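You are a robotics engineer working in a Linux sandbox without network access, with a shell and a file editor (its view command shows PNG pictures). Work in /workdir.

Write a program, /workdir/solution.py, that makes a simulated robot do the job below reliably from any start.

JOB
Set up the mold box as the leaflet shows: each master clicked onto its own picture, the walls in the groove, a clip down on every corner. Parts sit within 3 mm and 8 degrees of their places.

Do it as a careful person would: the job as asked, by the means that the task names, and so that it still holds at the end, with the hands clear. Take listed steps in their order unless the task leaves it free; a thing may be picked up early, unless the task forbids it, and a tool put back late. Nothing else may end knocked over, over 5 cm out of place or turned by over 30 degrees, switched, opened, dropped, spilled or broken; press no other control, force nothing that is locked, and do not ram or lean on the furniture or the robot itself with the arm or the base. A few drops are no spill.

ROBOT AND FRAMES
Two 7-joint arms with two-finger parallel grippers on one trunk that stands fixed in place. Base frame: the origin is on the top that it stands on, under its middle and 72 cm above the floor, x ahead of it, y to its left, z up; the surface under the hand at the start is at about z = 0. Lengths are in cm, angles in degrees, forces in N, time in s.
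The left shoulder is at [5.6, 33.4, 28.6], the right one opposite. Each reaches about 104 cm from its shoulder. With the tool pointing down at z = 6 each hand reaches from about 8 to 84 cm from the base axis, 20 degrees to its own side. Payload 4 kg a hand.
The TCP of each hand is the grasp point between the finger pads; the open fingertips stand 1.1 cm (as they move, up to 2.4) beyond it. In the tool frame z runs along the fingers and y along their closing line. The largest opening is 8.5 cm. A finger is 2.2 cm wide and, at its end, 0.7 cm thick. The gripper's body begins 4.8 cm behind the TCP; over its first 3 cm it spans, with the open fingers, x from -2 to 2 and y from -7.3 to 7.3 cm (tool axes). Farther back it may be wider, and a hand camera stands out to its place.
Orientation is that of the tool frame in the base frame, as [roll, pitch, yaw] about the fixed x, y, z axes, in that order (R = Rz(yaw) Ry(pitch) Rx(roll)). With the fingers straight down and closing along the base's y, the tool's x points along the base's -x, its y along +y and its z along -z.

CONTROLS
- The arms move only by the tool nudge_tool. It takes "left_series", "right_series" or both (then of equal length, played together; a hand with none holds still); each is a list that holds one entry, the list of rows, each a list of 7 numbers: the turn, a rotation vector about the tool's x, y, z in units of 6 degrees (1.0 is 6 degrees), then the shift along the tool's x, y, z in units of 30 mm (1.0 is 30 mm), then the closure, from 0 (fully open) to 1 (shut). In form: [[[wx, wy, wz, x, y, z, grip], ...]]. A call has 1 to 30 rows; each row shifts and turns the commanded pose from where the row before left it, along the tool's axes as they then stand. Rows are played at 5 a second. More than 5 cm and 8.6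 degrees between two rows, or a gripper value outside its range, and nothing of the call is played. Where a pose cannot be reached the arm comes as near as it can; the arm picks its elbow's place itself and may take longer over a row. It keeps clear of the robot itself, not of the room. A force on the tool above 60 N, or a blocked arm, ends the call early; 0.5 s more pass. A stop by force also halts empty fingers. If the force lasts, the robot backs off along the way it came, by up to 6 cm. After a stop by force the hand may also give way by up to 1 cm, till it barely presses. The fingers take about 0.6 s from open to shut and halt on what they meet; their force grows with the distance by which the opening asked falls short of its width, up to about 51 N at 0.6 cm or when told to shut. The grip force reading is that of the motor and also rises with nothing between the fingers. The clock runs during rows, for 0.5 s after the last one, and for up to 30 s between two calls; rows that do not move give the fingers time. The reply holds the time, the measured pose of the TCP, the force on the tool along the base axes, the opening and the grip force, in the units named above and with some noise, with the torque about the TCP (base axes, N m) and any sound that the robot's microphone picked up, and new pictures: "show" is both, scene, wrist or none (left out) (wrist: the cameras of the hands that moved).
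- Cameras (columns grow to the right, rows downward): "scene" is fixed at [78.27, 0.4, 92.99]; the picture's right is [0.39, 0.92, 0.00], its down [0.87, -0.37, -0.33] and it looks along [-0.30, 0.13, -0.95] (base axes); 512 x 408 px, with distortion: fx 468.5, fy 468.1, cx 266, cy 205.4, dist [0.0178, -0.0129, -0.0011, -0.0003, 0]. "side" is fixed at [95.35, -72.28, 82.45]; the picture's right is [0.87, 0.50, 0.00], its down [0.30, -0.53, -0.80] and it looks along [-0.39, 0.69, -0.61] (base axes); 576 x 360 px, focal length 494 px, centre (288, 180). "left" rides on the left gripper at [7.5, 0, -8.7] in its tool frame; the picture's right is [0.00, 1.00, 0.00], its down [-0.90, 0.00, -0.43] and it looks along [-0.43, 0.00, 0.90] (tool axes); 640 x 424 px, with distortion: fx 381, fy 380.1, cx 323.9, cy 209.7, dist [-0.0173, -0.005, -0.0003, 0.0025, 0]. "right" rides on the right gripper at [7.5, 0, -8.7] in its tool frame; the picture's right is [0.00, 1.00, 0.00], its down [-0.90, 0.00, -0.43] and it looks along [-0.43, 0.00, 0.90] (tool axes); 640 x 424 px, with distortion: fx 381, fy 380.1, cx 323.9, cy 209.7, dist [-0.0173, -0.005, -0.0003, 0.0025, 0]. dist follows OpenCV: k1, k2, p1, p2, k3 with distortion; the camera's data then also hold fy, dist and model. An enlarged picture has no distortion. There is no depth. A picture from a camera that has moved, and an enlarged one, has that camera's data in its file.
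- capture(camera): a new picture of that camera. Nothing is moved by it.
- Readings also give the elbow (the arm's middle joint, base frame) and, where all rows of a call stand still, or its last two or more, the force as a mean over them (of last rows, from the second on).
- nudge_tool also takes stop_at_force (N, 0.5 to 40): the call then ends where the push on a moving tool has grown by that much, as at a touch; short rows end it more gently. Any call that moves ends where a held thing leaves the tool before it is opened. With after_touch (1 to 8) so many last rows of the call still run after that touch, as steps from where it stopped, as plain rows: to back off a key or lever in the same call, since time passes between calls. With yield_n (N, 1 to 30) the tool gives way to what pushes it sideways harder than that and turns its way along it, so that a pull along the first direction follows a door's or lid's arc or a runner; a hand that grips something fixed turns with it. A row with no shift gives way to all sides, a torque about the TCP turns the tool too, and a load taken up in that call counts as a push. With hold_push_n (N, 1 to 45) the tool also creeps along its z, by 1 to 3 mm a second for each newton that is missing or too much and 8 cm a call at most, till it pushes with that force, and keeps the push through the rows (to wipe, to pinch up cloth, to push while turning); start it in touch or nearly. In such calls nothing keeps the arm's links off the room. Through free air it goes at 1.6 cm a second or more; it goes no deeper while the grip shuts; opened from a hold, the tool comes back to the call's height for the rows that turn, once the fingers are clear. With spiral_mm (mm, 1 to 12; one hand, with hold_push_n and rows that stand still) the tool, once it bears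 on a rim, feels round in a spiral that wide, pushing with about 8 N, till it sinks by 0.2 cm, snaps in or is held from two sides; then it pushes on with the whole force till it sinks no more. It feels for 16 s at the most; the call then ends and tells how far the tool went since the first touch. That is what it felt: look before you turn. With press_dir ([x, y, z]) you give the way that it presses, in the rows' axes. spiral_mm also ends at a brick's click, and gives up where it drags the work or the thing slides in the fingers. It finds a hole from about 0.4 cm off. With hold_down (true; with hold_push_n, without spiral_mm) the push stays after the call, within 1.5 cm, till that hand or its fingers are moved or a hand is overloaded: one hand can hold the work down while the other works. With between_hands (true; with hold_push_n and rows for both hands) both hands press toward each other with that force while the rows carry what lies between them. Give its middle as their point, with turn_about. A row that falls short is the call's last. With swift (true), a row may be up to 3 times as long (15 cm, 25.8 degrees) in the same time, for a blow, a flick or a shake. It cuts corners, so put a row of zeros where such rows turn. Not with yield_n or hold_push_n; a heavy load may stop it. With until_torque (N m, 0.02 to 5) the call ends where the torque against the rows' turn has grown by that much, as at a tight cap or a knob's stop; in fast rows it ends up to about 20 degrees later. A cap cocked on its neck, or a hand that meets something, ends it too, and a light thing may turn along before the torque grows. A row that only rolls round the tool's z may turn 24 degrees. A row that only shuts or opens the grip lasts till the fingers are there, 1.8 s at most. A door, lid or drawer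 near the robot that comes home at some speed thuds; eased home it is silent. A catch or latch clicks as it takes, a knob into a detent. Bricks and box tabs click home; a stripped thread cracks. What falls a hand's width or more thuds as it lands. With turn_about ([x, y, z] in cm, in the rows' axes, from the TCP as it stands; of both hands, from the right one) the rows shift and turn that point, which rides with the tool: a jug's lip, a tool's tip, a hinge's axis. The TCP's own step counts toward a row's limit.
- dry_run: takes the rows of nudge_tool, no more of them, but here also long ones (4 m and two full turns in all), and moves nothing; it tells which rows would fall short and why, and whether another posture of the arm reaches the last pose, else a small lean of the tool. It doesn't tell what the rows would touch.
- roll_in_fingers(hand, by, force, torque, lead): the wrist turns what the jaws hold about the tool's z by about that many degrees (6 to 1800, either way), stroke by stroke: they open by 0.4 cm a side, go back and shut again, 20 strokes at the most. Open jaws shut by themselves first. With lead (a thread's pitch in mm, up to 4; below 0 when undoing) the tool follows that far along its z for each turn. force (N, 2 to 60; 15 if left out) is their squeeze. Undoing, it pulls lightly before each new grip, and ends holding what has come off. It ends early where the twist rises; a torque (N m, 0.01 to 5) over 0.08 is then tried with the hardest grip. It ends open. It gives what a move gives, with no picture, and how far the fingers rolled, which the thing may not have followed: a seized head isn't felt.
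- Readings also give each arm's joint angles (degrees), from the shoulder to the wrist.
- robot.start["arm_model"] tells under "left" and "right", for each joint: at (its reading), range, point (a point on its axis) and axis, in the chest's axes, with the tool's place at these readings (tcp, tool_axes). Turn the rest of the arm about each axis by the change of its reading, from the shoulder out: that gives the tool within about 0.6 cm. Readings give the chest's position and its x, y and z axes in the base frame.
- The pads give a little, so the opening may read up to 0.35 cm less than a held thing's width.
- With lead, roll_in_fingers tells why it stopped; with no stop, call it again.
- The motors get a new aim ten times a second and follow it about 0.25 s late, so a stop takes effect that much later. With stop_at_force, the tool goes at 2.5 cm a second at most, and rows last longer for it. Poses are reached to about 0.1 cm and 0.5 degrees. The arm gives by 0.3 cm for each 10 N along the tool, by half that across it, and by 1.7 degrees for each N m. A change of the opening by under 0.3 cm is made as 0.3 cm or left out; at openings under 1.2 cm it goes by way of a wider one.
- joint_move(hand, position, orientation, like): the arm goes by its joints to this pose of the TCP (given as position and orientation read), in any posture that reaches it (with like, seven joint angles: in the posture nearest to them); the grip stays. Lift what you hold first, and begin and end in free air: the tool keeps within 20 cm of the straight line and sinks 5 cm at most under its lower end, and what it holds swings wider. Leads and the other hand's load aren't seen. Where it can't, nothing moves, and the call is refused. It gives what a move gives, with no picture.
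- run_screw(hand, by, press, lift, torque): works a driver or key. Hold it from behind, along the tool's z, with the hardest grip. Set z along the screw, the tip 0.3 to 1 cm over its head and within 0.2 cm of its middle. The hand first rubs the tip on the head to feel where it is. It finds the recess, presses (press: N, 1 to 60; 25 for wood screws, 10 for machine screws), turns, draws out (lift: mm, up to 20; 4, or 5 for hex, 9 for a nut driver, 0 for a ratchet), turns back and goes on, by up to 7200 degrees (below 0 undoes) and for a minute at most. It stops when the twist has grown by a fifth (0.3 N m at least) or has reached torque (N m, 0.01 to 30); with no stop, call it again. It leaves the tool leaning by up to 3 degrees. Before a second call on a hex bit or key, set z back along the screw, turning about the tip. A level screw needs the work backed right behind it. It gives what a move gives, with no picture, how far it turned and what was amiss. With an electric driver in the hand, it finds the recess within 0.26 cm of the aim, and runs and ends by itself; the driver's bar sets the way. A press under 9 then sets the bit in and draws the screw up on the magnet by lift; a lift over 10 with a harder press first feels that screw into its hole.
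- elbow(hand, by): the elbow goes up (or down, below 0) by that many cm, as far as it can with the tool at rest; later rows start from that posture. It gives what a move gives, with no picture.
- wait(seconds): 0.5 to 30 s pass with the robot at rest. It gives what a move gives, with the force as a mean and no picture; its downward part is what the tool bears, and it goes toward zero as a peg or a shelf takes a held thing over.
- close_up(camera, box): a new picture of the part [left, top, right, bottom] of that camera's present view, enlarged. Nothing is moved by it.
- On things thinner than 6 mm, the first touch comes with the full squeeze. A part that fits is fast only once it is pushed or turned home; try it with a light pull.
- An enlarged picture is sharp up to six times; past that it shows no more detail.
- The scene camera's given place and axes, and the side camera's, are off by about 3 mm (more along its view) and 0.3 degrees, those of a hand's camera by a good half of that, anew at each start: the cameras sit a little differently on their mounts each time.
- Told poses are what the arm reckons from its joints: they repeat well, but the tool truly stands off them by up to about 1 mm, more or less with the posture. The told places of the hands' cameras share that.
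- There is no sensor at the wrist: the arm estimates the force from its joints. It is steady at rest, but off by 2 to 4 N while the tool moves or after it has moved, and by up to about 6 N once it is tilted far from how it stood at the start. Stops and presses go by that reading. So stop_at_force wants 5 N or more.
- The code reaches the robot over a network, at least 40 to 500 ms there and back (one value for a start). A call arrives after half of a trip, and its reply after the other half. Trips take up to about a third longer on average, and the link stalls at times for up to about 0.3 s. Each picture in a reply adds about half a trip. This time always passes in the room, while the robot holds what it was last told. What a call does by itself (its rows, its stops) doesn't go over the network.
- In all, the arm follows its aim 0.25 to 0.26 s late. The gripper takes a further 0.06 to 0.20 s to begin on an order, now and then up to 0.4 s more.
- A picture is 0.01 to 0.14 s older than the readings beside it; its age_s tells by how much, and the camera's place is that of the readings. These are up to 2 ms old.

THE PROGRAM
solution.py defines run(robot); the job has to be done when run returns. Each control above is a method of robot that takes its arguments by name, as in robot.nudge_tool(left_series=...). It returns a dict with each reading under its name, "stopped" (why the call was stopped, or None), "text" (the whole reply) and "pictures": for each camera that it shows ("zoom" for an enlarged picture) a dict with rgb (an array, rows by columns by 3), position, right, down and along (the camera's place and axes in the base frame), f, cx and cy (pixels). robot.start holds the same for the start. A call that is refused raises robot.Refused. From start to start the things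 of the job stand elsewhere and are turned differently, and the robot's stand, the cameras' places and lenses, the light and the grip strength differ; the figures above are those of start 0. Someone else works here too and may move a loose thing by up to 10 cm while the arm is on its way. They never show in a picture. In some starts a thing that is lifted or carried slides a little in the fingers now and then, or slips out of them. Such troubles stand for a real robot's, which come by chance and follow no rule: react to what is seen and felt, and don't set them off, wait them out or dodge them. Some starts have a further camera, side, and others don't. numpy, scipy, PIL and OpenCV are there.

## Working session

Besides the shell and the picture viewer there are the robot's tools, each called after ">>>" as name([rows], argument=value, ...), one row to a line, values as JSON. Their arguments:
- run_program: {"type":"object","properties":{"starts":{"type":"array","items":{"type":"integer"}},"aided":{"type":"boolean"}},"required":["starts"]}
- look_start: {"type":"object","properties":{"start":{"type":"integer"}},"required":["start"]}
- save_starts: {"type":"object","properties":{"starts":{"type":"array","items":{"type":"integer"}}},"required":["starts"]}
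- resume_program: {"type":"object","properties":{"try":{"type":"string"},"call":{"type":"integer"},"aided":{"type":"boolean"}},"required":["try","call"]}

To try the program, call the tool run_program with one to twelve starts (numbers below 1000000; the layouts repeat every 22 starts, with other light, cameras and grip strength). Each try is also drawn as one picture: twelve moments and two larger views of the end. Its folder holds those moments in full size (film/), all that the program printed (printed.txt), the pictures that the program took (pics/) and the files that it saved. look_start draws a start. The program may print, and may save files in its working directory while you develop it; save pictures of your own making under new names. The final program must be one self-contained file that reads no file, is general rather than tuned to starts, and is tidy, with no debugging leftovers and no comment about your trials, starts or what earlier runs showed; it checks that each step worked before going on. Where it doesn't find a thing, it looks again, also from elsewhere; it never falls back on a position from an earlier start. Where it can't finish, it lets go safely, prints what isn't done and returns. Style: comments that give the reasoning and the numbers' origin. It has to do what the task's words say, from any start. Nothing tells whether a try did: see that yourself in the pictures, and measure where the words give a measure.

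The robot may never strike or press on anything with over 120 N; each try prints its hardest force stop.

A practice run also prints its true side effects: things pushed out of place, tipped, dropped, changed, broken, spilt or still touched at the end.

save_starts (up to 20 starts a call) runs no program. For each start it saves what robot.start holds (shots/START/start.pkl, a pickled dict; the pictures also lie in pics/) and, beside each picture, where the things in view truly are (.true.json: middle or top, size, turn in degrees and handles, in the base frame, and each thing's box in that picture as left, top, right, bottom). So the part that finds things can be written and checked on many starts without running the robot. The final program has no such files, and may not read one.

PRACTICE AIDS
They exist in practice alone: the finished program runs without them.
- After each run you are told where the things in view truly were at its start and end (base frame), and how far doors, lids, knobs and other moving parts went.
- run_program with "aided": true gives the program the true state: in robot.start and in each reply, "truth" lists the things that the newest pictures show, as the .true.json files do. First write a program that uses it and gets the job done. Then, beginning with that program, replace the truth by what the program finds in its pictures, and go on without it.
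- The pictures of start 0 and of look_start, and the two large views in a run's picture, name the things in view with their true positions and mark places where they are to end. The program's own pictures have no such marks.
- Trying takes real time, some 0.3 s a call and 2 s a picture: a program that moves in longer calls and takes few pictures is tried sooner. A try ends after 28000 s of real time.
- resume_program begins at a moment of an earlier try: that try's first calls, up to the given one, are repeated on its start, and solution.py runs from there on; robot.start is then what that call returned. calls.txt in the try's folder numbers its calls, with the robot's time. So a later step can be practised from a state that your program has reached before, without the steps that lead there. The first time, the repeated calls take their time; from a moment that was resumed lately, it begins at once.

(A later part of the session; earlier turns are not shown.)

View /workdir/view/a.png

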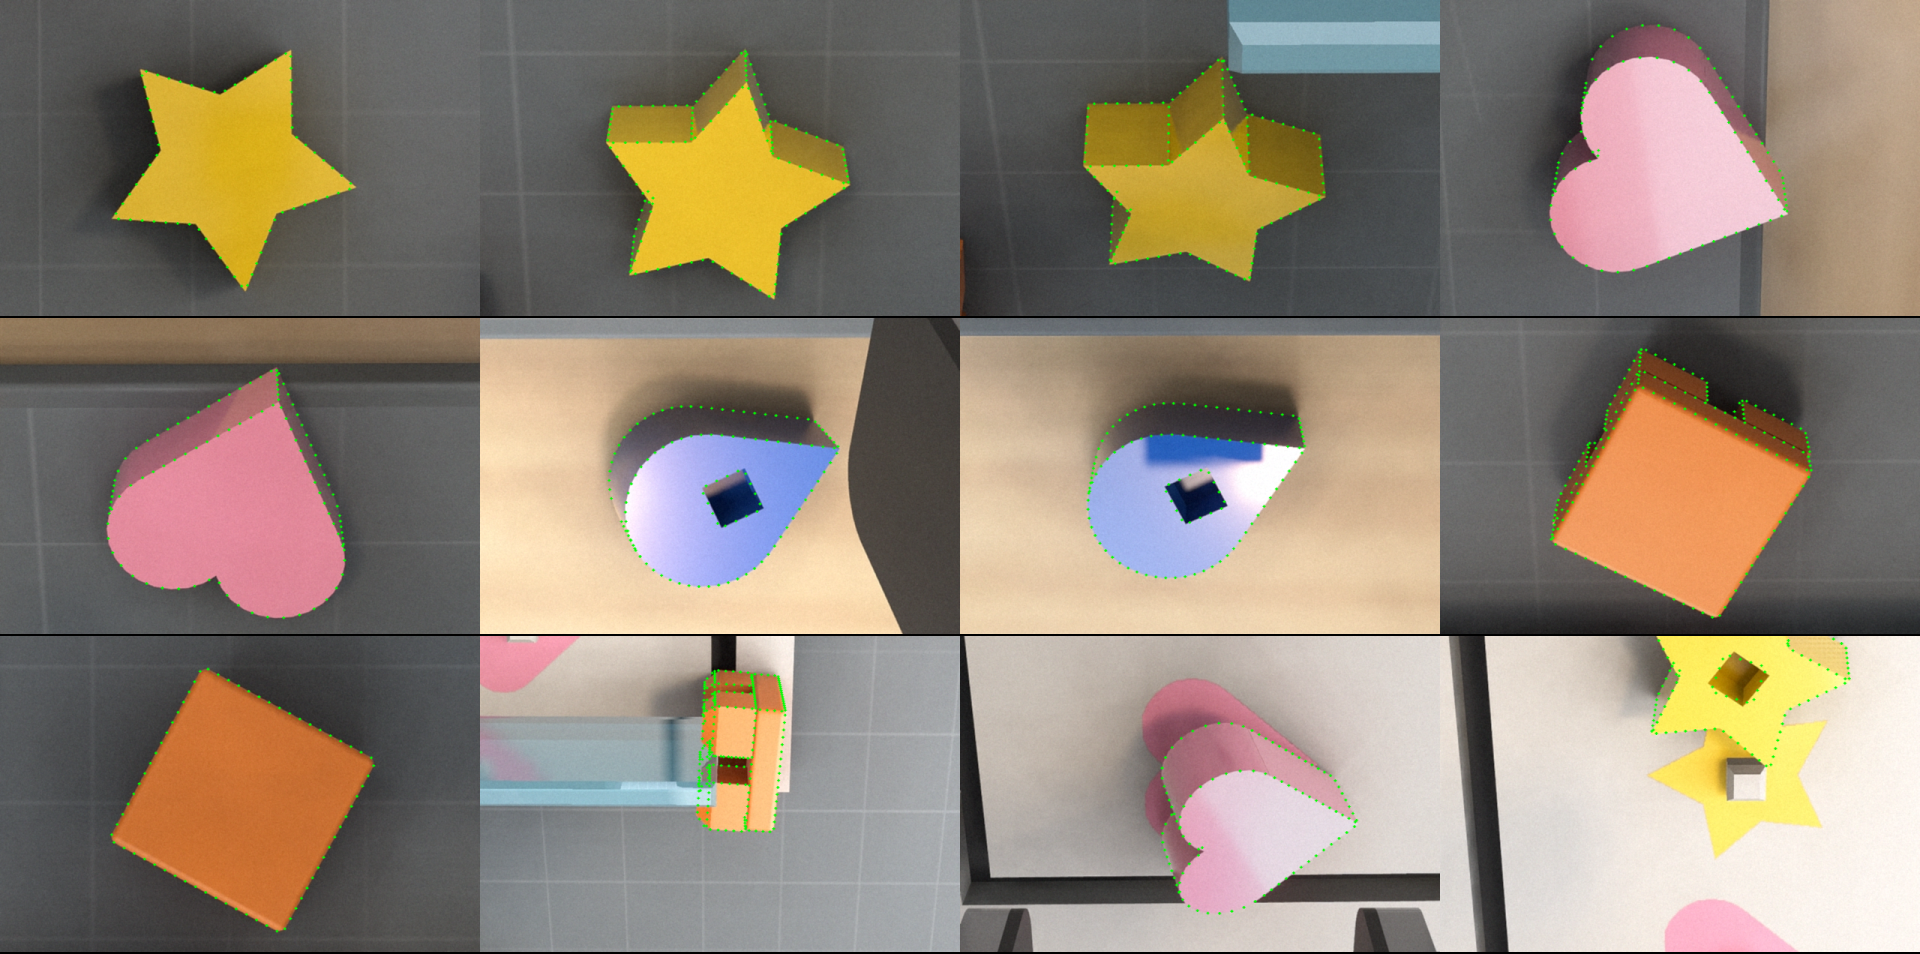

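```bash
cd /workdir; ls -la . src dev runs; cat src/00_head.py src/10_pose.py src/20_shapes.py
```

```text
.:
total 60
drwxr-xr-x  9 agent agent  4096 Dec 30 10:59 .
drwxr-xr-x 22 root  root   4096 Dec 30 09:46 ..
drwxr-xr-x  2 agent agent  4096 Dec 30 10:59 dev
drwxr-xr-x  2 agent agent  4096 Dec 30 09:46 pics
drwxr-xr-x  9 agent agent  4096 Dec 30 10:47 runs
drwxr-xr-x 42 agent agent  4096 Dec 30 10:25 shots
-rw-r--r--  1 agent agent 20485 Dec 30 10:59 solution.py
drwxr-xr-x  2 agent agent  4096 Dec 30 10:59 src
drwxr-xr-x  3 agent agent  4096 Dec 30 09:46 start0
drwxr-xr-x  2 agent agent  4096 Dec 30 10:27 view

dev:
total 96
drwxr-xr-x 2 agent agent  4096 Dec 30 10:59 .
drwxr-xr-x 9 agent agent  4096 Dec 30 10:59 ..
-rwxr-xr-x 1 agent agent   132 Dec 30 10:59 build.sh
-rw-r--r-- 1 agent agent   230 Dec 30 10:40 cal7.pkl
-rw-r--r-- 1 agent agent   930 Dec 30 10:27 e1.py
-rw-r--r-- 1 agent agent  1442 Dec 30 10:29 e2.py
-rw-r--r-- 1 agent agent  2054 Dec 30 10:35 e3.py
-rw-r--r-- 1 agent agent  1939 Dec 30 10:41 e4.py
-rw-r--r-- 1 agent agent  3631 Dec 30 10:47 e5.py
-rw-r--r-- 1 agent agent 20485 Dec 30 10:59 lib.py
-rw-r--r-- 1 agent agent  2667 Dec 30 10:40 meas.py
-rw-r--r-- 1 agent agent  1533 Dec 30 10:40 meas2.py
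-rw-r--r-- 1 agent agent  1682 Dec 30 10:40 meas3.py
-rw-r--r-- 1 agent agent   793 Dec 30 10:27 mont.py
-rw-r--r-- 1 agent agent   682 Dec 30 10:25 summ.py
-rw-r--r-- 1 agent agent   778 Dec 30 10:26 summ2.py
-rw-r--r-- 1 agent agent  1261 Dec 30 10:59 t1.py
-rw-r--r-- 1 agent agent   647 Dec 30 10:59 util.py
-rw-r--r-- 1 agent agent  2916 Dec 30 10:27 x_lib.py

runs:
total 36
drwxr-xr-x 9 agent agent 4096 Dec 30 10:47 .
drwxr-xr-x 9 agent agent 4096 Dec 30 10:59 ..
drwxr-xr-x 4 agent agent 4096 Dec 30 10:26 003_start0
drwxr-xr-x 3 agent agent 4096 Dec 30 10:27 004_start1
drwxr-xr-x 4 agent agent 4096 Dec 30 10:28 005_start2
drwxr-xr-x 4 agent agent 4096 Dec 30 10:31 006_start2
drwxr-xr-x 4 agent agent 4096 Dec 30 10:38 007_start2
drwxr-xr-x 4 agent agent 4096 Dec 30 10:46 008_start2
drwxr-xr-x 4 agent agent 4096 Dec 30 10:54 009_start2

src:
total 36
drwxr-xr-x 2 agent agent 4096 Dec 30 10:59 .
drwxr-xr-x 9 agent agent 4096 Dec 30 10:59 ..
-rw-r--r-- 1 agent agent  375 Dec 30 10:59 00_head.py
-rw-r--r-- 1 agent agent 3317 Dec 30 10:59 10_pose.py
-rw-r--r-- 1 agent agent 7205 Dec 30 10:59 20_shapes.py
-rw-r--r-- 1 agent agent 9588 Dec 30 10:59 30_vision.py
"""Set up the mold box: masters onto their pegs, walls into the groove, clips on the corners.

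Everything is located by fitting the edges of small 3-D models to pictures. Lengths are in
cm and angles in degrees; a part's frame sits in its middle, with z up when it is upright.
"""
import itertools

import cv2
import numpy as np
from scipy.spatial.transform import Rotation


# ---------------------------------------------------------------------------------- poses

X, Y, Z = np.eye(3)
DOWN = np.diag([-1.0, 1.0, -1.0])  # the tool's axes with the fingers down, closing along y


def unit(v):
    return v / np.maximum(np.linalg.norm(v, axis=-1, keepdims=True), 1e-12)


def turn(vector):
    """The rotation matrix of a rotation vector in degrees."""
    return Rotation.from_rotvec(vector, degrees=True).as_matrix()


def turn_vector(R):
    return Rotation.from_matrix(R).as_rotvec(degrees=True)


def angle_between(a, b):
    return np.degrees(np.arccos(np.clip(unit(a) @ unit(b), -1, 1)))


def swing(a, b):
    """The rotation vector that takes direction a to direction b by the shortest way."""
    axis = np.cross(a, b)
    if np.linalg.norm(axis) < 1e-9:
        axis = np.cross(a, X if abs(unit(a)[0]) < 0.9 else Y)
    return unit(axis) * angle_between(a, b)


def heading(v):
    return np.degrees(np.arctan2(v[1], v[0]))


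class Pose:
    """A rigid placement; a @ b chains two of them, and pose(points) maps points."""

    def __init__(self, p=(0, 0, 0), R=np.eye(3)):
        self.p, self.R = np.array(p, float), np.array(R, float)

    def __matmul__(self, other):
        return Pose(self(other.p), self.R @ other.R)

    def __call__(self, points):
        return np.asarray(points, float) @ self.R.T + self.p

    def inverse(self):
        return Pose(-self.R.T @ self.p, self.R.T)

    def shifted(self, step):
        return Pose(self.p + step, self.R)

    def tilt(self):
        return angle_between(self.R[:, 2], Z)

    def levelled(self):
        return Pose(self.p, turn(swing(self.R[:, 2], Z)) @ self.R)


def flat(x, y, z, yaw=0.0):
    return Pose((x, y, z), turn(yaw * Z))


class Box:
    """An oriented box, as an obstacle or as something that hides edges."""

    def __init__(self, pose, half):
        self.pose, self.half = pose, np.array(half, float)

    @staticmethod
    def between(low, high):
        low, high = np.array(low, float), np.array(high, float)
        return Box(Pose((low + high) / 2), abs(high - low) / 2)

    def moved(self, pose):
        return Box(pose @ self.pose, self.half)

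    def hides(self, points, eye):
        """For each point, whether the box cuts its line of sight from the eye."""
        back = self.pose.inverse()
        start = back(eye)
        ray = back(points) - start
        ray[abs(ray) < 1e-9] = 1e-9
        a, b = (-self.half - start) / ray, (self.half - start) / ray
        enter, leave = np.minimum(a, b).max(1), np.maximum(a, b).min(1)
        return (enter < leave) & (enter < 1) & (leave > 0)


def gap(ours, theirs):
    """A lower bound of the least distance between two sets of boxes (separating axes)."""
    Ra, pa, ha = (np.array(v)[:, None] for v in zip(*[(b.pose.R.T, b.pose.p, b.half) for b in ours]))
    Rb, pb, hb = (np.array(v)[None] for v in zip(*[(b.pose.R.T, b.pose.p, b.half) for b in theirs]))
    Ra, Rb = np.broadcast_arrays(Ra, Rb)
    crossed = np.cross(Ra[:, :, :, None], Rb[:, :, None]).reshape(*Ra.shape[:2], 9, 3)
    axes = np.concatenate([Ra, Rb, unit(crossed + 1e-9 * Z)], axis=2)
    reach = sum((abs(axes @ R.swapaxes(2, 3)) * h[:, :, None]).sum(3) for R, h in ((Ra, ha), (Rb, hb)))
    return (abs(axes @ (pb - pa)[..., None])[..., 0] - reach).max(2).min()


# --------------------------------------------------------------------------------- models
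# All sizes were measured in enlarged pictures from a calibrated hand camera.

BOARD_TOP = 1.0  # the board lies on the table, whose top is z = 0
PLATE_HALF = (7.5, 5.75, 0.7)
GROOVE_X, GROOVE_Y = 6.0, 4.25  # the groove's middle lines
GROOVE_HALF, GROOVE_DEPTH = 0.27, 0.8
PEG_X = {"heart": -3.7, "star": 0.0, "drop": 3.7}
PEG_HEIGHT = 0.5
SOCKET_HALF = 0.315
MASTER_HALF = 0.55
WALL_HALF = 2.4
CLIP_HALF, CLIP_SLOT = 0.8, 1.0  # half its height; the depth of its crossed slots


def rectangle(a, b, centre=(0, 0)):
    return np.array([(a, b), (-a, b), (-a, -b), (a, -b)], float) + centre


def arc(centre, radius, start, end):
    a = np.radians(np.linspace(start, end, int(abs(end - start) / 14) + 1))
    return np.c_[np.cos(a), np.sin(a)] * radius + centre


def heart_outline():
    lobe = arc((0.69, 0.535), 0.815, -41.0, 147.8)
    return np.vstack([[(0, -1.5)], lobe, lobe[-2::-1] * (-1, 1)])


def star_outline():
    a = np.radians(90 + 36 * np.arange(10))
    return np.c_[np.cos(a), np.sin(a)] * np.tile([1.58, 0.86], 5)[:, None]


def drop_outline():
    return np.vstack([[(0, 1.6)], arc((0, -0.4), 1.08, 147.3, 392.7)])


def ring(outline, z):
    return np.c_[outline, np.full(len(outline), z)]


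def loft(*rings):
    """The edges (start, end, normal, normal) of a solid through rings that run anticlockwise
    and are listed from the bottom up."""
    n = len(rings[0])
    sides = [unit(np.cross(np.roll(a, -1, 0) - a, b - a)) for a, b in zip(rings, rings[1:])]
    faces = [np.tile(-Z, (n, 1)), *sides, np.tile(Z, (n, 1))]
    edges = []
    for k, a in enumerate(rings):
        edges += zip(a, np.roll(a, -1, 0), faces[k], faces[k + 1])
    for a, b, side in zip(rings, rings[1:], sides):
        edges += zip(a, b, side, np.roll(side, 1, 0))
    return edges


def drawn(outline, z, normal=Z):
    """The edges of a figure in a level face."""
    points = ring(outline, z)
    return [(a, b, normal, normal) for a, b in zip(points, np.roll(points, -1, 0))]


class Shape:
    """Points along a thing's edges, and the prisms (outline, bottom, top) that it is made of."""

    CELL = 0.04  # the grid on which the thing hides its own edges
    ROUND = np.cos(np.radians(25))  # faces that meet at a flatter angle form a curved side

    def __init__(self, edges, prisms=(), spacing=0.15, symmetry=(np.eye(3),)):
        rows = []
        for a, b, n1, n2 in edges:
            length = np.linalg.norm(b - a)
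            count = max(1, round(length / spacing))
            rows += [(a + (b - a) * (i + 0.5) / count, (b - a) / length, n1, n2, length / count)
                     for i in range(count)]
        self.points, self.tangents, self.n1, self.n2, self.lengths = map(np.array, zip(*rows))
        meet = (self.n1 * self.n2).sum(1)
        self.curved = (meet > self.ROUND) & (meet < 0.9999)
        self.corners = np.array([p for edge in edges for p in edge[:2]])
        self.box = Box.between(self.corners.min(0), self.corners.max(0))
        self.radius = np.linalg.norm(self.corners, axis=1).max()
        self.symmetry = symmetry
        self.solid = None
        if prisms:
            self.cells = int(self.radius / self.CELL) + 2
            self.solid = np.zeros((2 * self.cells,) * 3, bool)
            for outline, bottom, top in prisms:
                layer = np.zeros(self.solid.shape[:2], np.uint8)
                cv2.fillPoly(layer, [self.cell(outline)[:, ::-1].astype(np.int32)], 1)
                # Shrunk by a cell, so that a face doesn't hide its own edges.
                layer = cv2.erode(layer, np.ones((3, 3), np.uint8)) > 0
                self.solid[layer, self.cell(bottom) + 1:self.cell(top)] = True

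    def cell(self, points):
        return np.clip(np.floor(np.divide(points, self.CELL)).astype(int) + self.cells,
                       0, 2 * self.cells - 1)

    def visible(self, eye):
        """Which edge points show from an eye given in the thing's frame."""
        rays = unit(eye - self.points)
        a, b = (rays * self.n1).sum(1), (rays * self.n2).sum(1)
        seen = np.where(self.curved, a * b < 0, np.maximum(a, b) > 0.02)
        if self.solid is not None:
            steps = np.arange(0.1, 1.5 * self.radius, 0.14)[:, None, None]
            seen[seen] = ~self.solid[tuple(self.cell(self.points[seen] + steps * rays[seen]).T)].any(1)
        return seen

    def lowest(self, pose):
        return pose(self.corners)[:, 2].min()

    def nearest_twin(self, pose, other):
        """Of the poses in which the thing looks the same, the one turned most like the other."""
        return max((Pose(pose.p, pose.R @ S) for S in self.symmetry),
                   key=lambda twin: np.trace(twin.R.T @ other.R))


def turns_about_z(count):
    return [turn(360 / count * i * Z) for i in range(count)]


def master_shape(outline, socket=True, symmetry=1):
    edges = loft(ring(outline, -MASTER_HALF), ring(outline, MASTER_HALF))
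    if socket:
        edges += drawn(rectangle(SOCKET_HALF, SOCKET_HALF), -MASTER_HALF, -Z)
    return Shape(edges, [(outline, -MASTER_HALF, MASTER_HALF)], symmetry=turns_about_z(symmetry))


def clip_shape():
    """A square cap with rounded edges, on four chamfered legs."""
    roof = CLIP_SLOT - CLIP_HALF
    edges = loft(ring(rectangle(1.28, 1.28), roof), ring(rectangle(1.28, 1.28), CLIP_HALF - 0.03))
    prisms = [(rectangle(1.3, 1.3), roof, CLIP_HALF)]
    for centre in rectangle(0.79, 0.79):
        leg = rectangle(0.51, 0.51, centre)
        foot = rectangle(0.31, 0.31, centre)
        edges += [edge for edge in loft(ring(foot, -CLIP_HALF), ring(leg, 0.2 - CLIP_HALF), ring(leg, roof))
                  if edge[3][2] < 0.5]  # but not the leg's top, which lies against the cap
        prisms += [(leg, 0.2 - CLIP_HALF, roof), (foot, -CLIP_HALF, 0)]
    return Shape(edges, prisms, symmetry=turns_about_z(4))


def wall_shape(half_length):
    """A pane 5 mm thick, chamfered all round at the bottom and along its sides at the top."""
    levels = [(half_length - 0.15, 0.1, -WALL_HALF), (half_length, 0.25, 0.15 - WALL_HALF),
              (half_length, 0.25, WALL_HALF - 0.1), (half_length, 0.15, WALL_HALF)]
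    return Shape(loft(*[ring(rectangle(a, b), z) for a, b, z in levels]), spacing=0.3,
                 symmetry=turns_about_z(2))


def plate_shape():
    """The rim, both lips of the groove and the three pictures; the frame is in the top face."""
    edges = drawn(rectangle(*PLATE_HALF[:2]), 0)
    for lip in (-GROOVE_HALF, GROOVE_HALF):
        edges += drawn(rectangle(GROOVE_X + lip, GROOVE_Y + lip), 0)
    for name, outline in OUTLINES.items():
        edges += drawn(0.985 * outline + (PEG_X[name], 0), 0)
    return Shape(edges, spacing=0.3)


OUTLINES = {"heart": heart_outline(), "star": star_outline(), "drop": drop_outline()}
SHAPES = {
    "heart": master_shape(OUTLINES["heart"]),
    "star": master_shape(OUTLINES["star"], symmetry=5),
    "drop": master_shape(OUTLINES["drop"]),
    "clip": clip_shape(),
    "long wall": wall_shape(6.25),
    "short wall": wall_shape(3.95),
}
PLATE = plate_shape()
BOARD = Shape(drawn(rectangle(30, 16), 0), spacing=1.5)
```

```bash
cd /workdir; cat src/30_vision.py; cat dev/build.sh dev/util.py dev/x_lib.py dev/t1.py
```

```text
# --------------------------------------------------------------------------------- vision

class View:
    """A picture without distortion, and the pose of its camera (right, down, along)."""

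    def __init__(self, picture, correction=Pose(), blockers=()):
        rgb = np.ascontiguousarray(picture["rgb"], np.uint8)
        self.f = picture["f"]
        self.centre = np.array([picture["cx"], picture["cy"]]) - 0.5  # pixels count from a corner
        if "dist" in picture:
            K = np.array([[self.f, 0, self.centre[0]], [0, self.f, self.centre[1]], [0, 0, 1]])
            lens = K.copy()
            lens[1, 1] = picture.get("fy", self.f)
            rgb = cv2.undistort(rgb, lens, np.array(picture["dist"], float), None, K)
        self.rgb = rgb
        self.smooth = cv2.GaussianBlur(rgb.astype(np.float32), (0, 0), 0.9)
        self.size = np.array(rgb.shape[1::-1])
        u, _, vt = np.linalg.svd(np.array([picture["right"], picture["down"], picture["along"]]).T)
        self.told = Pose(picture["position"], u @ vt)
        self.camera = self.told @ correction
        self.blockers = list(blockers)

    def project(self, points):
        local = (points - self.camera.p) @ self.camera.R
        return self.f * local[..., :2] / np.maximum(local[..., 2:], 1e-3) + self.centre

    def ray(self, pixel):
        return unit(self.camera.R @ np.append((pixel - self.centre) / self.f, 1))

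    def on_level(self, pixel, z):
        ray = self.ray(pixel)
        return self.camera.p + ray * (z - self.camera.p[2]) / ray[2]

    def shows(self, points):
        pixels = self.project(points)
        seen = ((pixels > 3) & (pixels < self.size - 4)).all(1)
        for box in self.blockers:
            seen &= ~box.hides(points, self.camera.p)
        return seen

    def sample(self, pixels, image=None):
        pixels = np.asarray(pixels, np.float32)
        return cv2.remap(self.smooth if image is None else image, pixels[..., 0], pixels[..., 1],
                         cv2.INTER_LINEAR, borderMode=cv2.BORDER_REPLICATE)


EDGE_STEP = 3.0  # grey levels a pixel at which a step counts as half an edge; grain gives 1


def edge_offsets(shape, pose, view, reach):
    """Looks across each visible model edge, by about reach cm, for an edge in the picture.

    Returns the points, the direction in space in which each was measured, how far off the
    picture's edge lies (cm), how clear it is (0 to 1) and the length that the point stands for.
    """
    index = np.flatnonzero(shape.visible(pose.inverse()(view.camera.p)))
    index = index[view.shows(pose(shape.points[index]))]
    points = pose(shape.points[index])
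    if len(points) == 0:
        return points, points, *np.zeros((3, 0))
    pixels = view.project(points)
    along = view.project(points + 0.01 * shape.tangents[index] @ pose.R.T) - pixels
    scale = view.f / np.maximum((points - view.camera.p) @ view.camera.R[:, 2], 1.0)
    lengths = shape.lengths[index] * np.minimum(np.linalg.norm(along, axis=1) / (0.01 * scale), 1)
    along = unit(along)
    across = along[:, ::-1] * (1, -1)
    spread = np.maximum(reach * scale, 1.2)[:, None]
    steps = np.arange(-int(2.2 * spread.max()) - 3, int(2.2 * spread.max()) + 4)
    lines = pixels[:, None] + steps[:, None] * across[:, None]
    profile = sum(view.sample(lines + side * along[:, None]) for side in (-2, 0, 2)) / 3
    slope = np.linalg.norm(profile[:, 2:] - profile[:, :-2], axis=2) / 2
    before, here, after = slope[:, :-2], slope[:, 1:-1], slope[:, 2:]
    peak = (here >= before) & (here > after)
    offsets = steps[2:-2] + 0.5 * (before - after) / np.minimum(before - 2 * here + after, -1e-6)
    clear = peak * here ** 2 / (here ** 2 + EDGE_STEP ** 2) * np.exp(-0.5 * (offsets / spread) ** 2)
    best = np.arange(len(points)), clear.argmax(1)
    normals = across @ view.camera.R[:, :2].T
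    rays = points - view.camera.p
    normals -= np.outer((normals * rays).sum(1) / (rays @ view.camera.R[:, 2]), view.camera.R[:, 2])
    return points, normals, np.where(peak[best], offsets[best], 0) / scale, clear[best], lengths


class Fit:
    """A pose and how well the pictures bear it out.

    quality is the share of the model's visible edges that were found. merit ranks rival
    poses: it is the length of edge found less the length of edge missed.
    """

    def __init__(self, shape, pose, views, tolerance=0.04):
        found = [edge_offsets(shape, pose, view, tolerance)[3:] for view in views]
        clear, lengths = (np.concatenate(v) for v in zip(*found))
        self.pose = pose
        self.length = lengths.sum()
        self.quality = clear @ lengths / max(self.length, 1e-6)
        self.merit = (self.quality - 0.45) * self.length


def refine(shape, pose, views, reaches, freedom=np.eye(6)):
    """Draws the model's edges onto the pictures' edges, searching less far in each round.

    The rows of freedom span the allowed motions (turn in radians, shift; base axes).
    """
    for reach in reaches:
        points, normals, offsets, clear, lengths = (
            np.concatenate(v) for v in zip(*[edge_offsets(shape, pose, view, reach) for view in views]))
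        if len(points) < 8:
            break
        J = np.c_[np.cross(points - pose.p, normals), normals] @ freedom.T
        step = np.zeros(len(freedom))
        for _ in range(4):
            weights = lengths * clear / (1 + ((offsets - J @ step) / (0.4 * reach)) ** 2)
            # The damping holds still what the edges in view don't determine.
            H = J.T @ (J * weights[:, None]) + 0.02 * reach * np.eye(len(freedom))
            step = np.linalg.solve(H, J.T @ (weights * offsets))
        step = step @ freedom
        pose = Pose(pose.p + step[3:], turn(np.degrees(step[:3])) @ pose.R)
    return pose


SLIDING = np.eye(6)[2:5]  # what lies on a level surface only turns about z and shifts in x and y
COARSE, FINE = (0.2, 0.14, 0.1, 0.07), (0.07, 0.05, 0.035, 0.025, 0.025)
BINS = 8  # edge directions that the searches tell apart


def edge_maps(image, blur):
    """For each of BINS directions, how near each pixel is to an edge that runs that way."""
    gx, gy = (cv2.Sobel(image, cv2.CV_32F, *order, scale=1 / 8) for order in ((1, 0), (0, 1)))
    xx, yy, xy = (gx * gx).sum(2), (gy * gy).sum(2), (gx * gy).sum(2)
    strength, direction = xx + yy, 0.5 * np.arctan2(2 * xy, xx - yy) + np.pi / 2
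    strength = strength / (strength + (2 * EDGE_STEP) ** 2)
    return np.array([cv2.GaussianBlur(strength * np.cos(direction - np.pi * k / BINS) ** 12, (0, 0), blur)
                     for k in range(BINS)], np.float32)


def direction_bins(along):
    return np.round(np.arctan2(along[..., 1], along[..., 0]) * BINS / np.pi).astype(int) % BINS


def sphere(count):
    """Directions spread evenly over the sphere."""
    z = 1 - (2 * np.arange(count) + 1) / count
    a = np.pi * (3 - 5 ** 0.5) * np.arange(count)
    return np.c_[np.sqrt(1 - z * z) * np.cos(a), np.sqrt(1 - z * z) * np.sin(a), z]


def search(shape, view, near, slack, count):
    """The likeliest poses of a small part that lies within slack cm of near, turned any way.

    The picture is re-projected to look straight at the part. Its edges as seen from each
    direction (12 degrees apart) are then tried at every roll (10 degrees apart) and shift.
    """
    scale = 12  # pixels a centimetre
    distance = np.linalg.norm(near - view.camera.p)
    axes = turn(swing(view.camera.R[:, 2], near - view.camera.p)) @ view.camera.R
    shifts = int(slack * scale)
    half = int(1.2 * shape.radius * scale) + shifts + 2
    grid = (np.mgrid[-half:half + 1, -half:half + 1][::-1].transpose(1, 2, 0) / scale) @ axes[:, :2].T + near
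    blurred = cv2.GaussianBlur(view.smooth, (0, 0), 0.35 * view.f / distance / scale)
    maps = edge_maps(view.sample(view.project(grid), blurred), 0.8)
    maps = (maps - 0.12) * view.shows(grid.reshape(-1, 3)).reshape(grid.shape[:2])
    windows = np.lib.stride_tricks.sliding_window_view(maps, (2 * shifts + 1,) * 2, axis=(1, 2))
    rolls = turn(np.outer(np.arange(0, 360, 10), Z))
    guesses = []
    for eye in sphere(290):
        if np.arctan2(eye[1], eye[0]) % (2 * np.pi) > 2 * np.pi / len(shape.symmetry):
            continue
        seen = np.flatnonzero(shape.visible(eye * distance))
        facing = rolls @ turn(swing(eye, -Z))
        points = shape.points[seen] @ facing.swapaxes(1, 2)
        along = shape.tangents[seen] @ facing.swapaxes(1, 2)
        weights = (shape.lengths[seen] * np.linalg.norm(along[0, :, :2], axis=1)).astype(np.float32)
        cells = np.round(scale * points[..., :2] / (1 + points[..., 2:] / distance)).astype(int) + half - shifts
        scores = np.einsum("rnij,n->rij", windows[direction_bins(along), cells[..., 1], cells[..., 0]], weights)
        for R, score in zip(facing, scores):
            row, column = np.unravel_index(score.argmax(), score.shape)
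            place = near + axes[:, :2] @ (column - shifts, row - shifts) / scale
            guesses.append((score[row, column], Pose(place, axes @ R)))
    guesses.sort(key=lambda guess: -guess[0])
    return distinct(shape, [pose for _, pose in guesses[:40 * count]], count)


def alike(shape, a, b, distance=0.4, angle=20):
    twin = shape.nearest_twin(a, b)
    return (np.linalg.norm(a.p - b.p) < distance
            and np.trace(twin.R.T @ b.R) > 1 + 2 * np.cos(np.radians(angle)))


def distinct(shape, poses, count):
    kept = []
    for pose in poses:
        if len(kept) < count and not any(alike(shape, pose, other) for other in kept):
            kept.append(pose)
    return kept

#!/bin/bash
# usage: build.sh [extra files]  -> solution.py
cd /workdir; cat src/*.py "$@" > solution.py; cat src/*.py > dev/lib.py
from lib import *
import json,glob,pickle,time,sys
def load(f):
    d=json.load(open(f[:-4]+'.json')); d['rgb']=cv2.imread(f)[:,:,::-1].copy(); return d
def overlay(view,items,label=''):
    im=view.rgb[:,:,::-1].copy()
    for shape,pose,col in items:
        i=np.flatnonzero(shape.visible(pose.inverse()(view.camera.p))); P=pose(shape.points[i]); P=P[view.shows(P)] if len(P) else P
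        for u in view.project(P): cv2.circle(im,tuple(np.round(u*8).astype(int)),10,col,-1,cv2.LINE_AA,3)
    cv2.putText(im,label,(4,22),0,.7,(0,255,255),2)
    return im
def desc(p): return f"{np.round(p.p,2)} yaw {heading(p.R[:,0]):.1f} tilt {p.tilt():.1f}"
import numpy as np, cv2, json, pickle
from scipy.spatial.transform import Rotation as Rot
def Rz(a): return Rot.from_euler('z',a,degrees=True).as_matrix()
def Ry(a): return Rot.from_euler('y',a,degrees=True).as_matrix()
def Rx(a): return Rot.from_euler('x',a,degrees=True).as_matrix()
DOWN=np.diag([-1.,1,-1])
def down(yaw): return Rz(yaw)@DOWN
class X:
    def __init__(s,robot):
        s.r=robot; s.last=robot.start; s.g={'left':0.,'right':0.}; s.n=0
    def pose(s,h):
        return np.array(s.last[h+'_position'],float),Rot.from_euler('xyz',s.last[h+'_orientation'],degrees=True).as_matrix()
    def rows(s,h,p,R,g=None,step=4.,ang=8.,n=None):
        p0,R0=s.pose(h); g=s.g[h] if g is None else g
        w=Rot.from_matrix(R0.T@R).as_rotvec(); d=np.array(p)-p0
        n=n or max(1,int(np.ceil(max(np.linalg.norm(d)/step,np.degrees(np.linalg.norm(w))/ang))))
        out=[]
        for i in range(n):
            Ri=R0@Rot.from_rotvec(w*i/n).as_matrix()
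            out.append([*(np.degrees(w)/n/6),*(Ri.T@d/n/3),g])
        return [[float(v) for v in r] for r in out]
    def play(s,h,rows,**k):
        for i in range(0,len(rows),30):
            s.last=s.r.nudge_tool(**{h+'_series':[rows[i:i+30]]},**k)
            if s.last['stopped']: print('STOPPED',s.last['stopped']); break
        s.g[h]=rows[-1][6]
        return s.last
    def move(s,h,p,R,g=None,step=4.,ang=8.,n=None,**k):
        r=s.play(h,s.rows(h,p,R,g,step,ang,n),**k)
        p1,R1=s.pose(h)
        print('move',h,np.round(p,2),'err',np.round(p1-p,2),np.round(np.degrees(Rot.from_matrix(R1@R.T).as_rotvec()),1),'F',r[h+'_wrist_force'],'w',r[h+'_gripper_width'],r[h+'_grip_force'],'t',r['time'],'J',r[h+'_joint angles'], {k:v for k,v in r.items() if 'sound' in k})
        return r
    def grip(s,h,g,n=4):
        r=s.play(h,[[0,0,0,0,0,0,g]]*n); print('grip',h,g,r[h+'_gripper_width'],r[h+'_grip_force'],r[h+'_wrist_force'],r[h+'_position']); return r
    def cam(s,h):
        p,R=s.pose(h); return p+R@[7.5,0,-8.7],np.array([R@[0,1,0],R@[-.9022,0,-.4314],R@[-.4314,0,.9022]])
    def zoom(s,h,P,rad):
        if h in('left','right'):
            c,A=s.cam(h); pic=s.r.start['pictures'].get(h) or dict(f=381,cx=323.9,cy=209.7,rgb=np.zeros((424,640)))
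        else:
            pic=s.r.start['pictures'][h]; c=pic['position']; A=np.array([pic['right'],pic['down'],pic['along']])
        v=A@(np.array(P)-c); u=pic['f']*v[:2]/v[2]+[pic['cx'],pic['cy']]; r=pic['f']*rad/v[2]
        H,W=pic['rgb'].shape[:2]
        box=[int(max(0,u[0]-r*1.5)),int(max(0,u[1]-r)),int(min(W,u[0]+r*1.5)),int(min(H,u[1]+r))]
        r=s.r.close_up(camera=h,box=box); s.n+=1
        return r['pictures']['zoom']
def truth(r,name): return [t for t in r['truth'] if name in t['name']]
def look_pose(P,R,dist=17.4):
    """TCP position that has P on the optical axis at dist."""
    return np.array(P)-R@(np.array([7.5,0,-8.7])+dist*np.array([-.4314,0,.9022]))
from util import *
from mont import mont
x,=pickle.load(open('dev/cal7.pkl','rb')); corr=Pose(x[3:6],Rotation.from_rotvec(x[:3]).as_matrix())
ims=[]
for f,k,c in [('007_start2/pics/030','star',[37.9,-12.5,1.6]),('007_start2/pics/037','star',[37.9,-12.5,1.6]),('007_start2/pics/041','star',[37.9,-12.5,1.6]),('007_start2/pics/048','heart',[63.9,-26.4,1.6]),('007_start2/pics/052','heart',[63.9,-26.4,1.6]),('005_start2/pics/003','drop',[67.2,1.6,.6]),('005_start2/pics/006','drop',[67.2,1.6,.6]),('005_start2/pics/017','clip',[41.1,2.2,1.8]),('005_start2/pics/014','clip',[41.1,2.2,1.8]),('009_start2/pics/205','clip',[55.7,-5.4,3.7]),('008_start2/pics/108','heart',[51,-3.8,3.3]),('009_start2/pics/059','star',[50.7,2.4,3.2])]:
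    v=View(load(f'runs/{f}_zoom.png'),corr); S=SHAPES[k]; t0=time.time()
    g=search(S,v,np.array(c)+[.3,-.2,.2],.8,16); t1=time.time()
    fits=sorted([Fit(S,refine(S,p,[v],COARSE+FINE),[v]) for p in g],key=lambda f:-f.merit)
    b=fits[0]; o=[f for f in fits if not alike(S,f.pose,b.pose)][0]
    print(k,f'{t1-t0:.1f} {time.time()-t1:.1f}',desc(b.pose),f'q {b.quality:.2f} m {b.merit:.1f} | next',desc(o.pose),f'{o.quality:.2f} {o.merit:.1f}')
    ims.append(overlay(v,[(S,b.pose,(0,255,0))]))
mont(ims,'view/a.png',4,(480,318))
```

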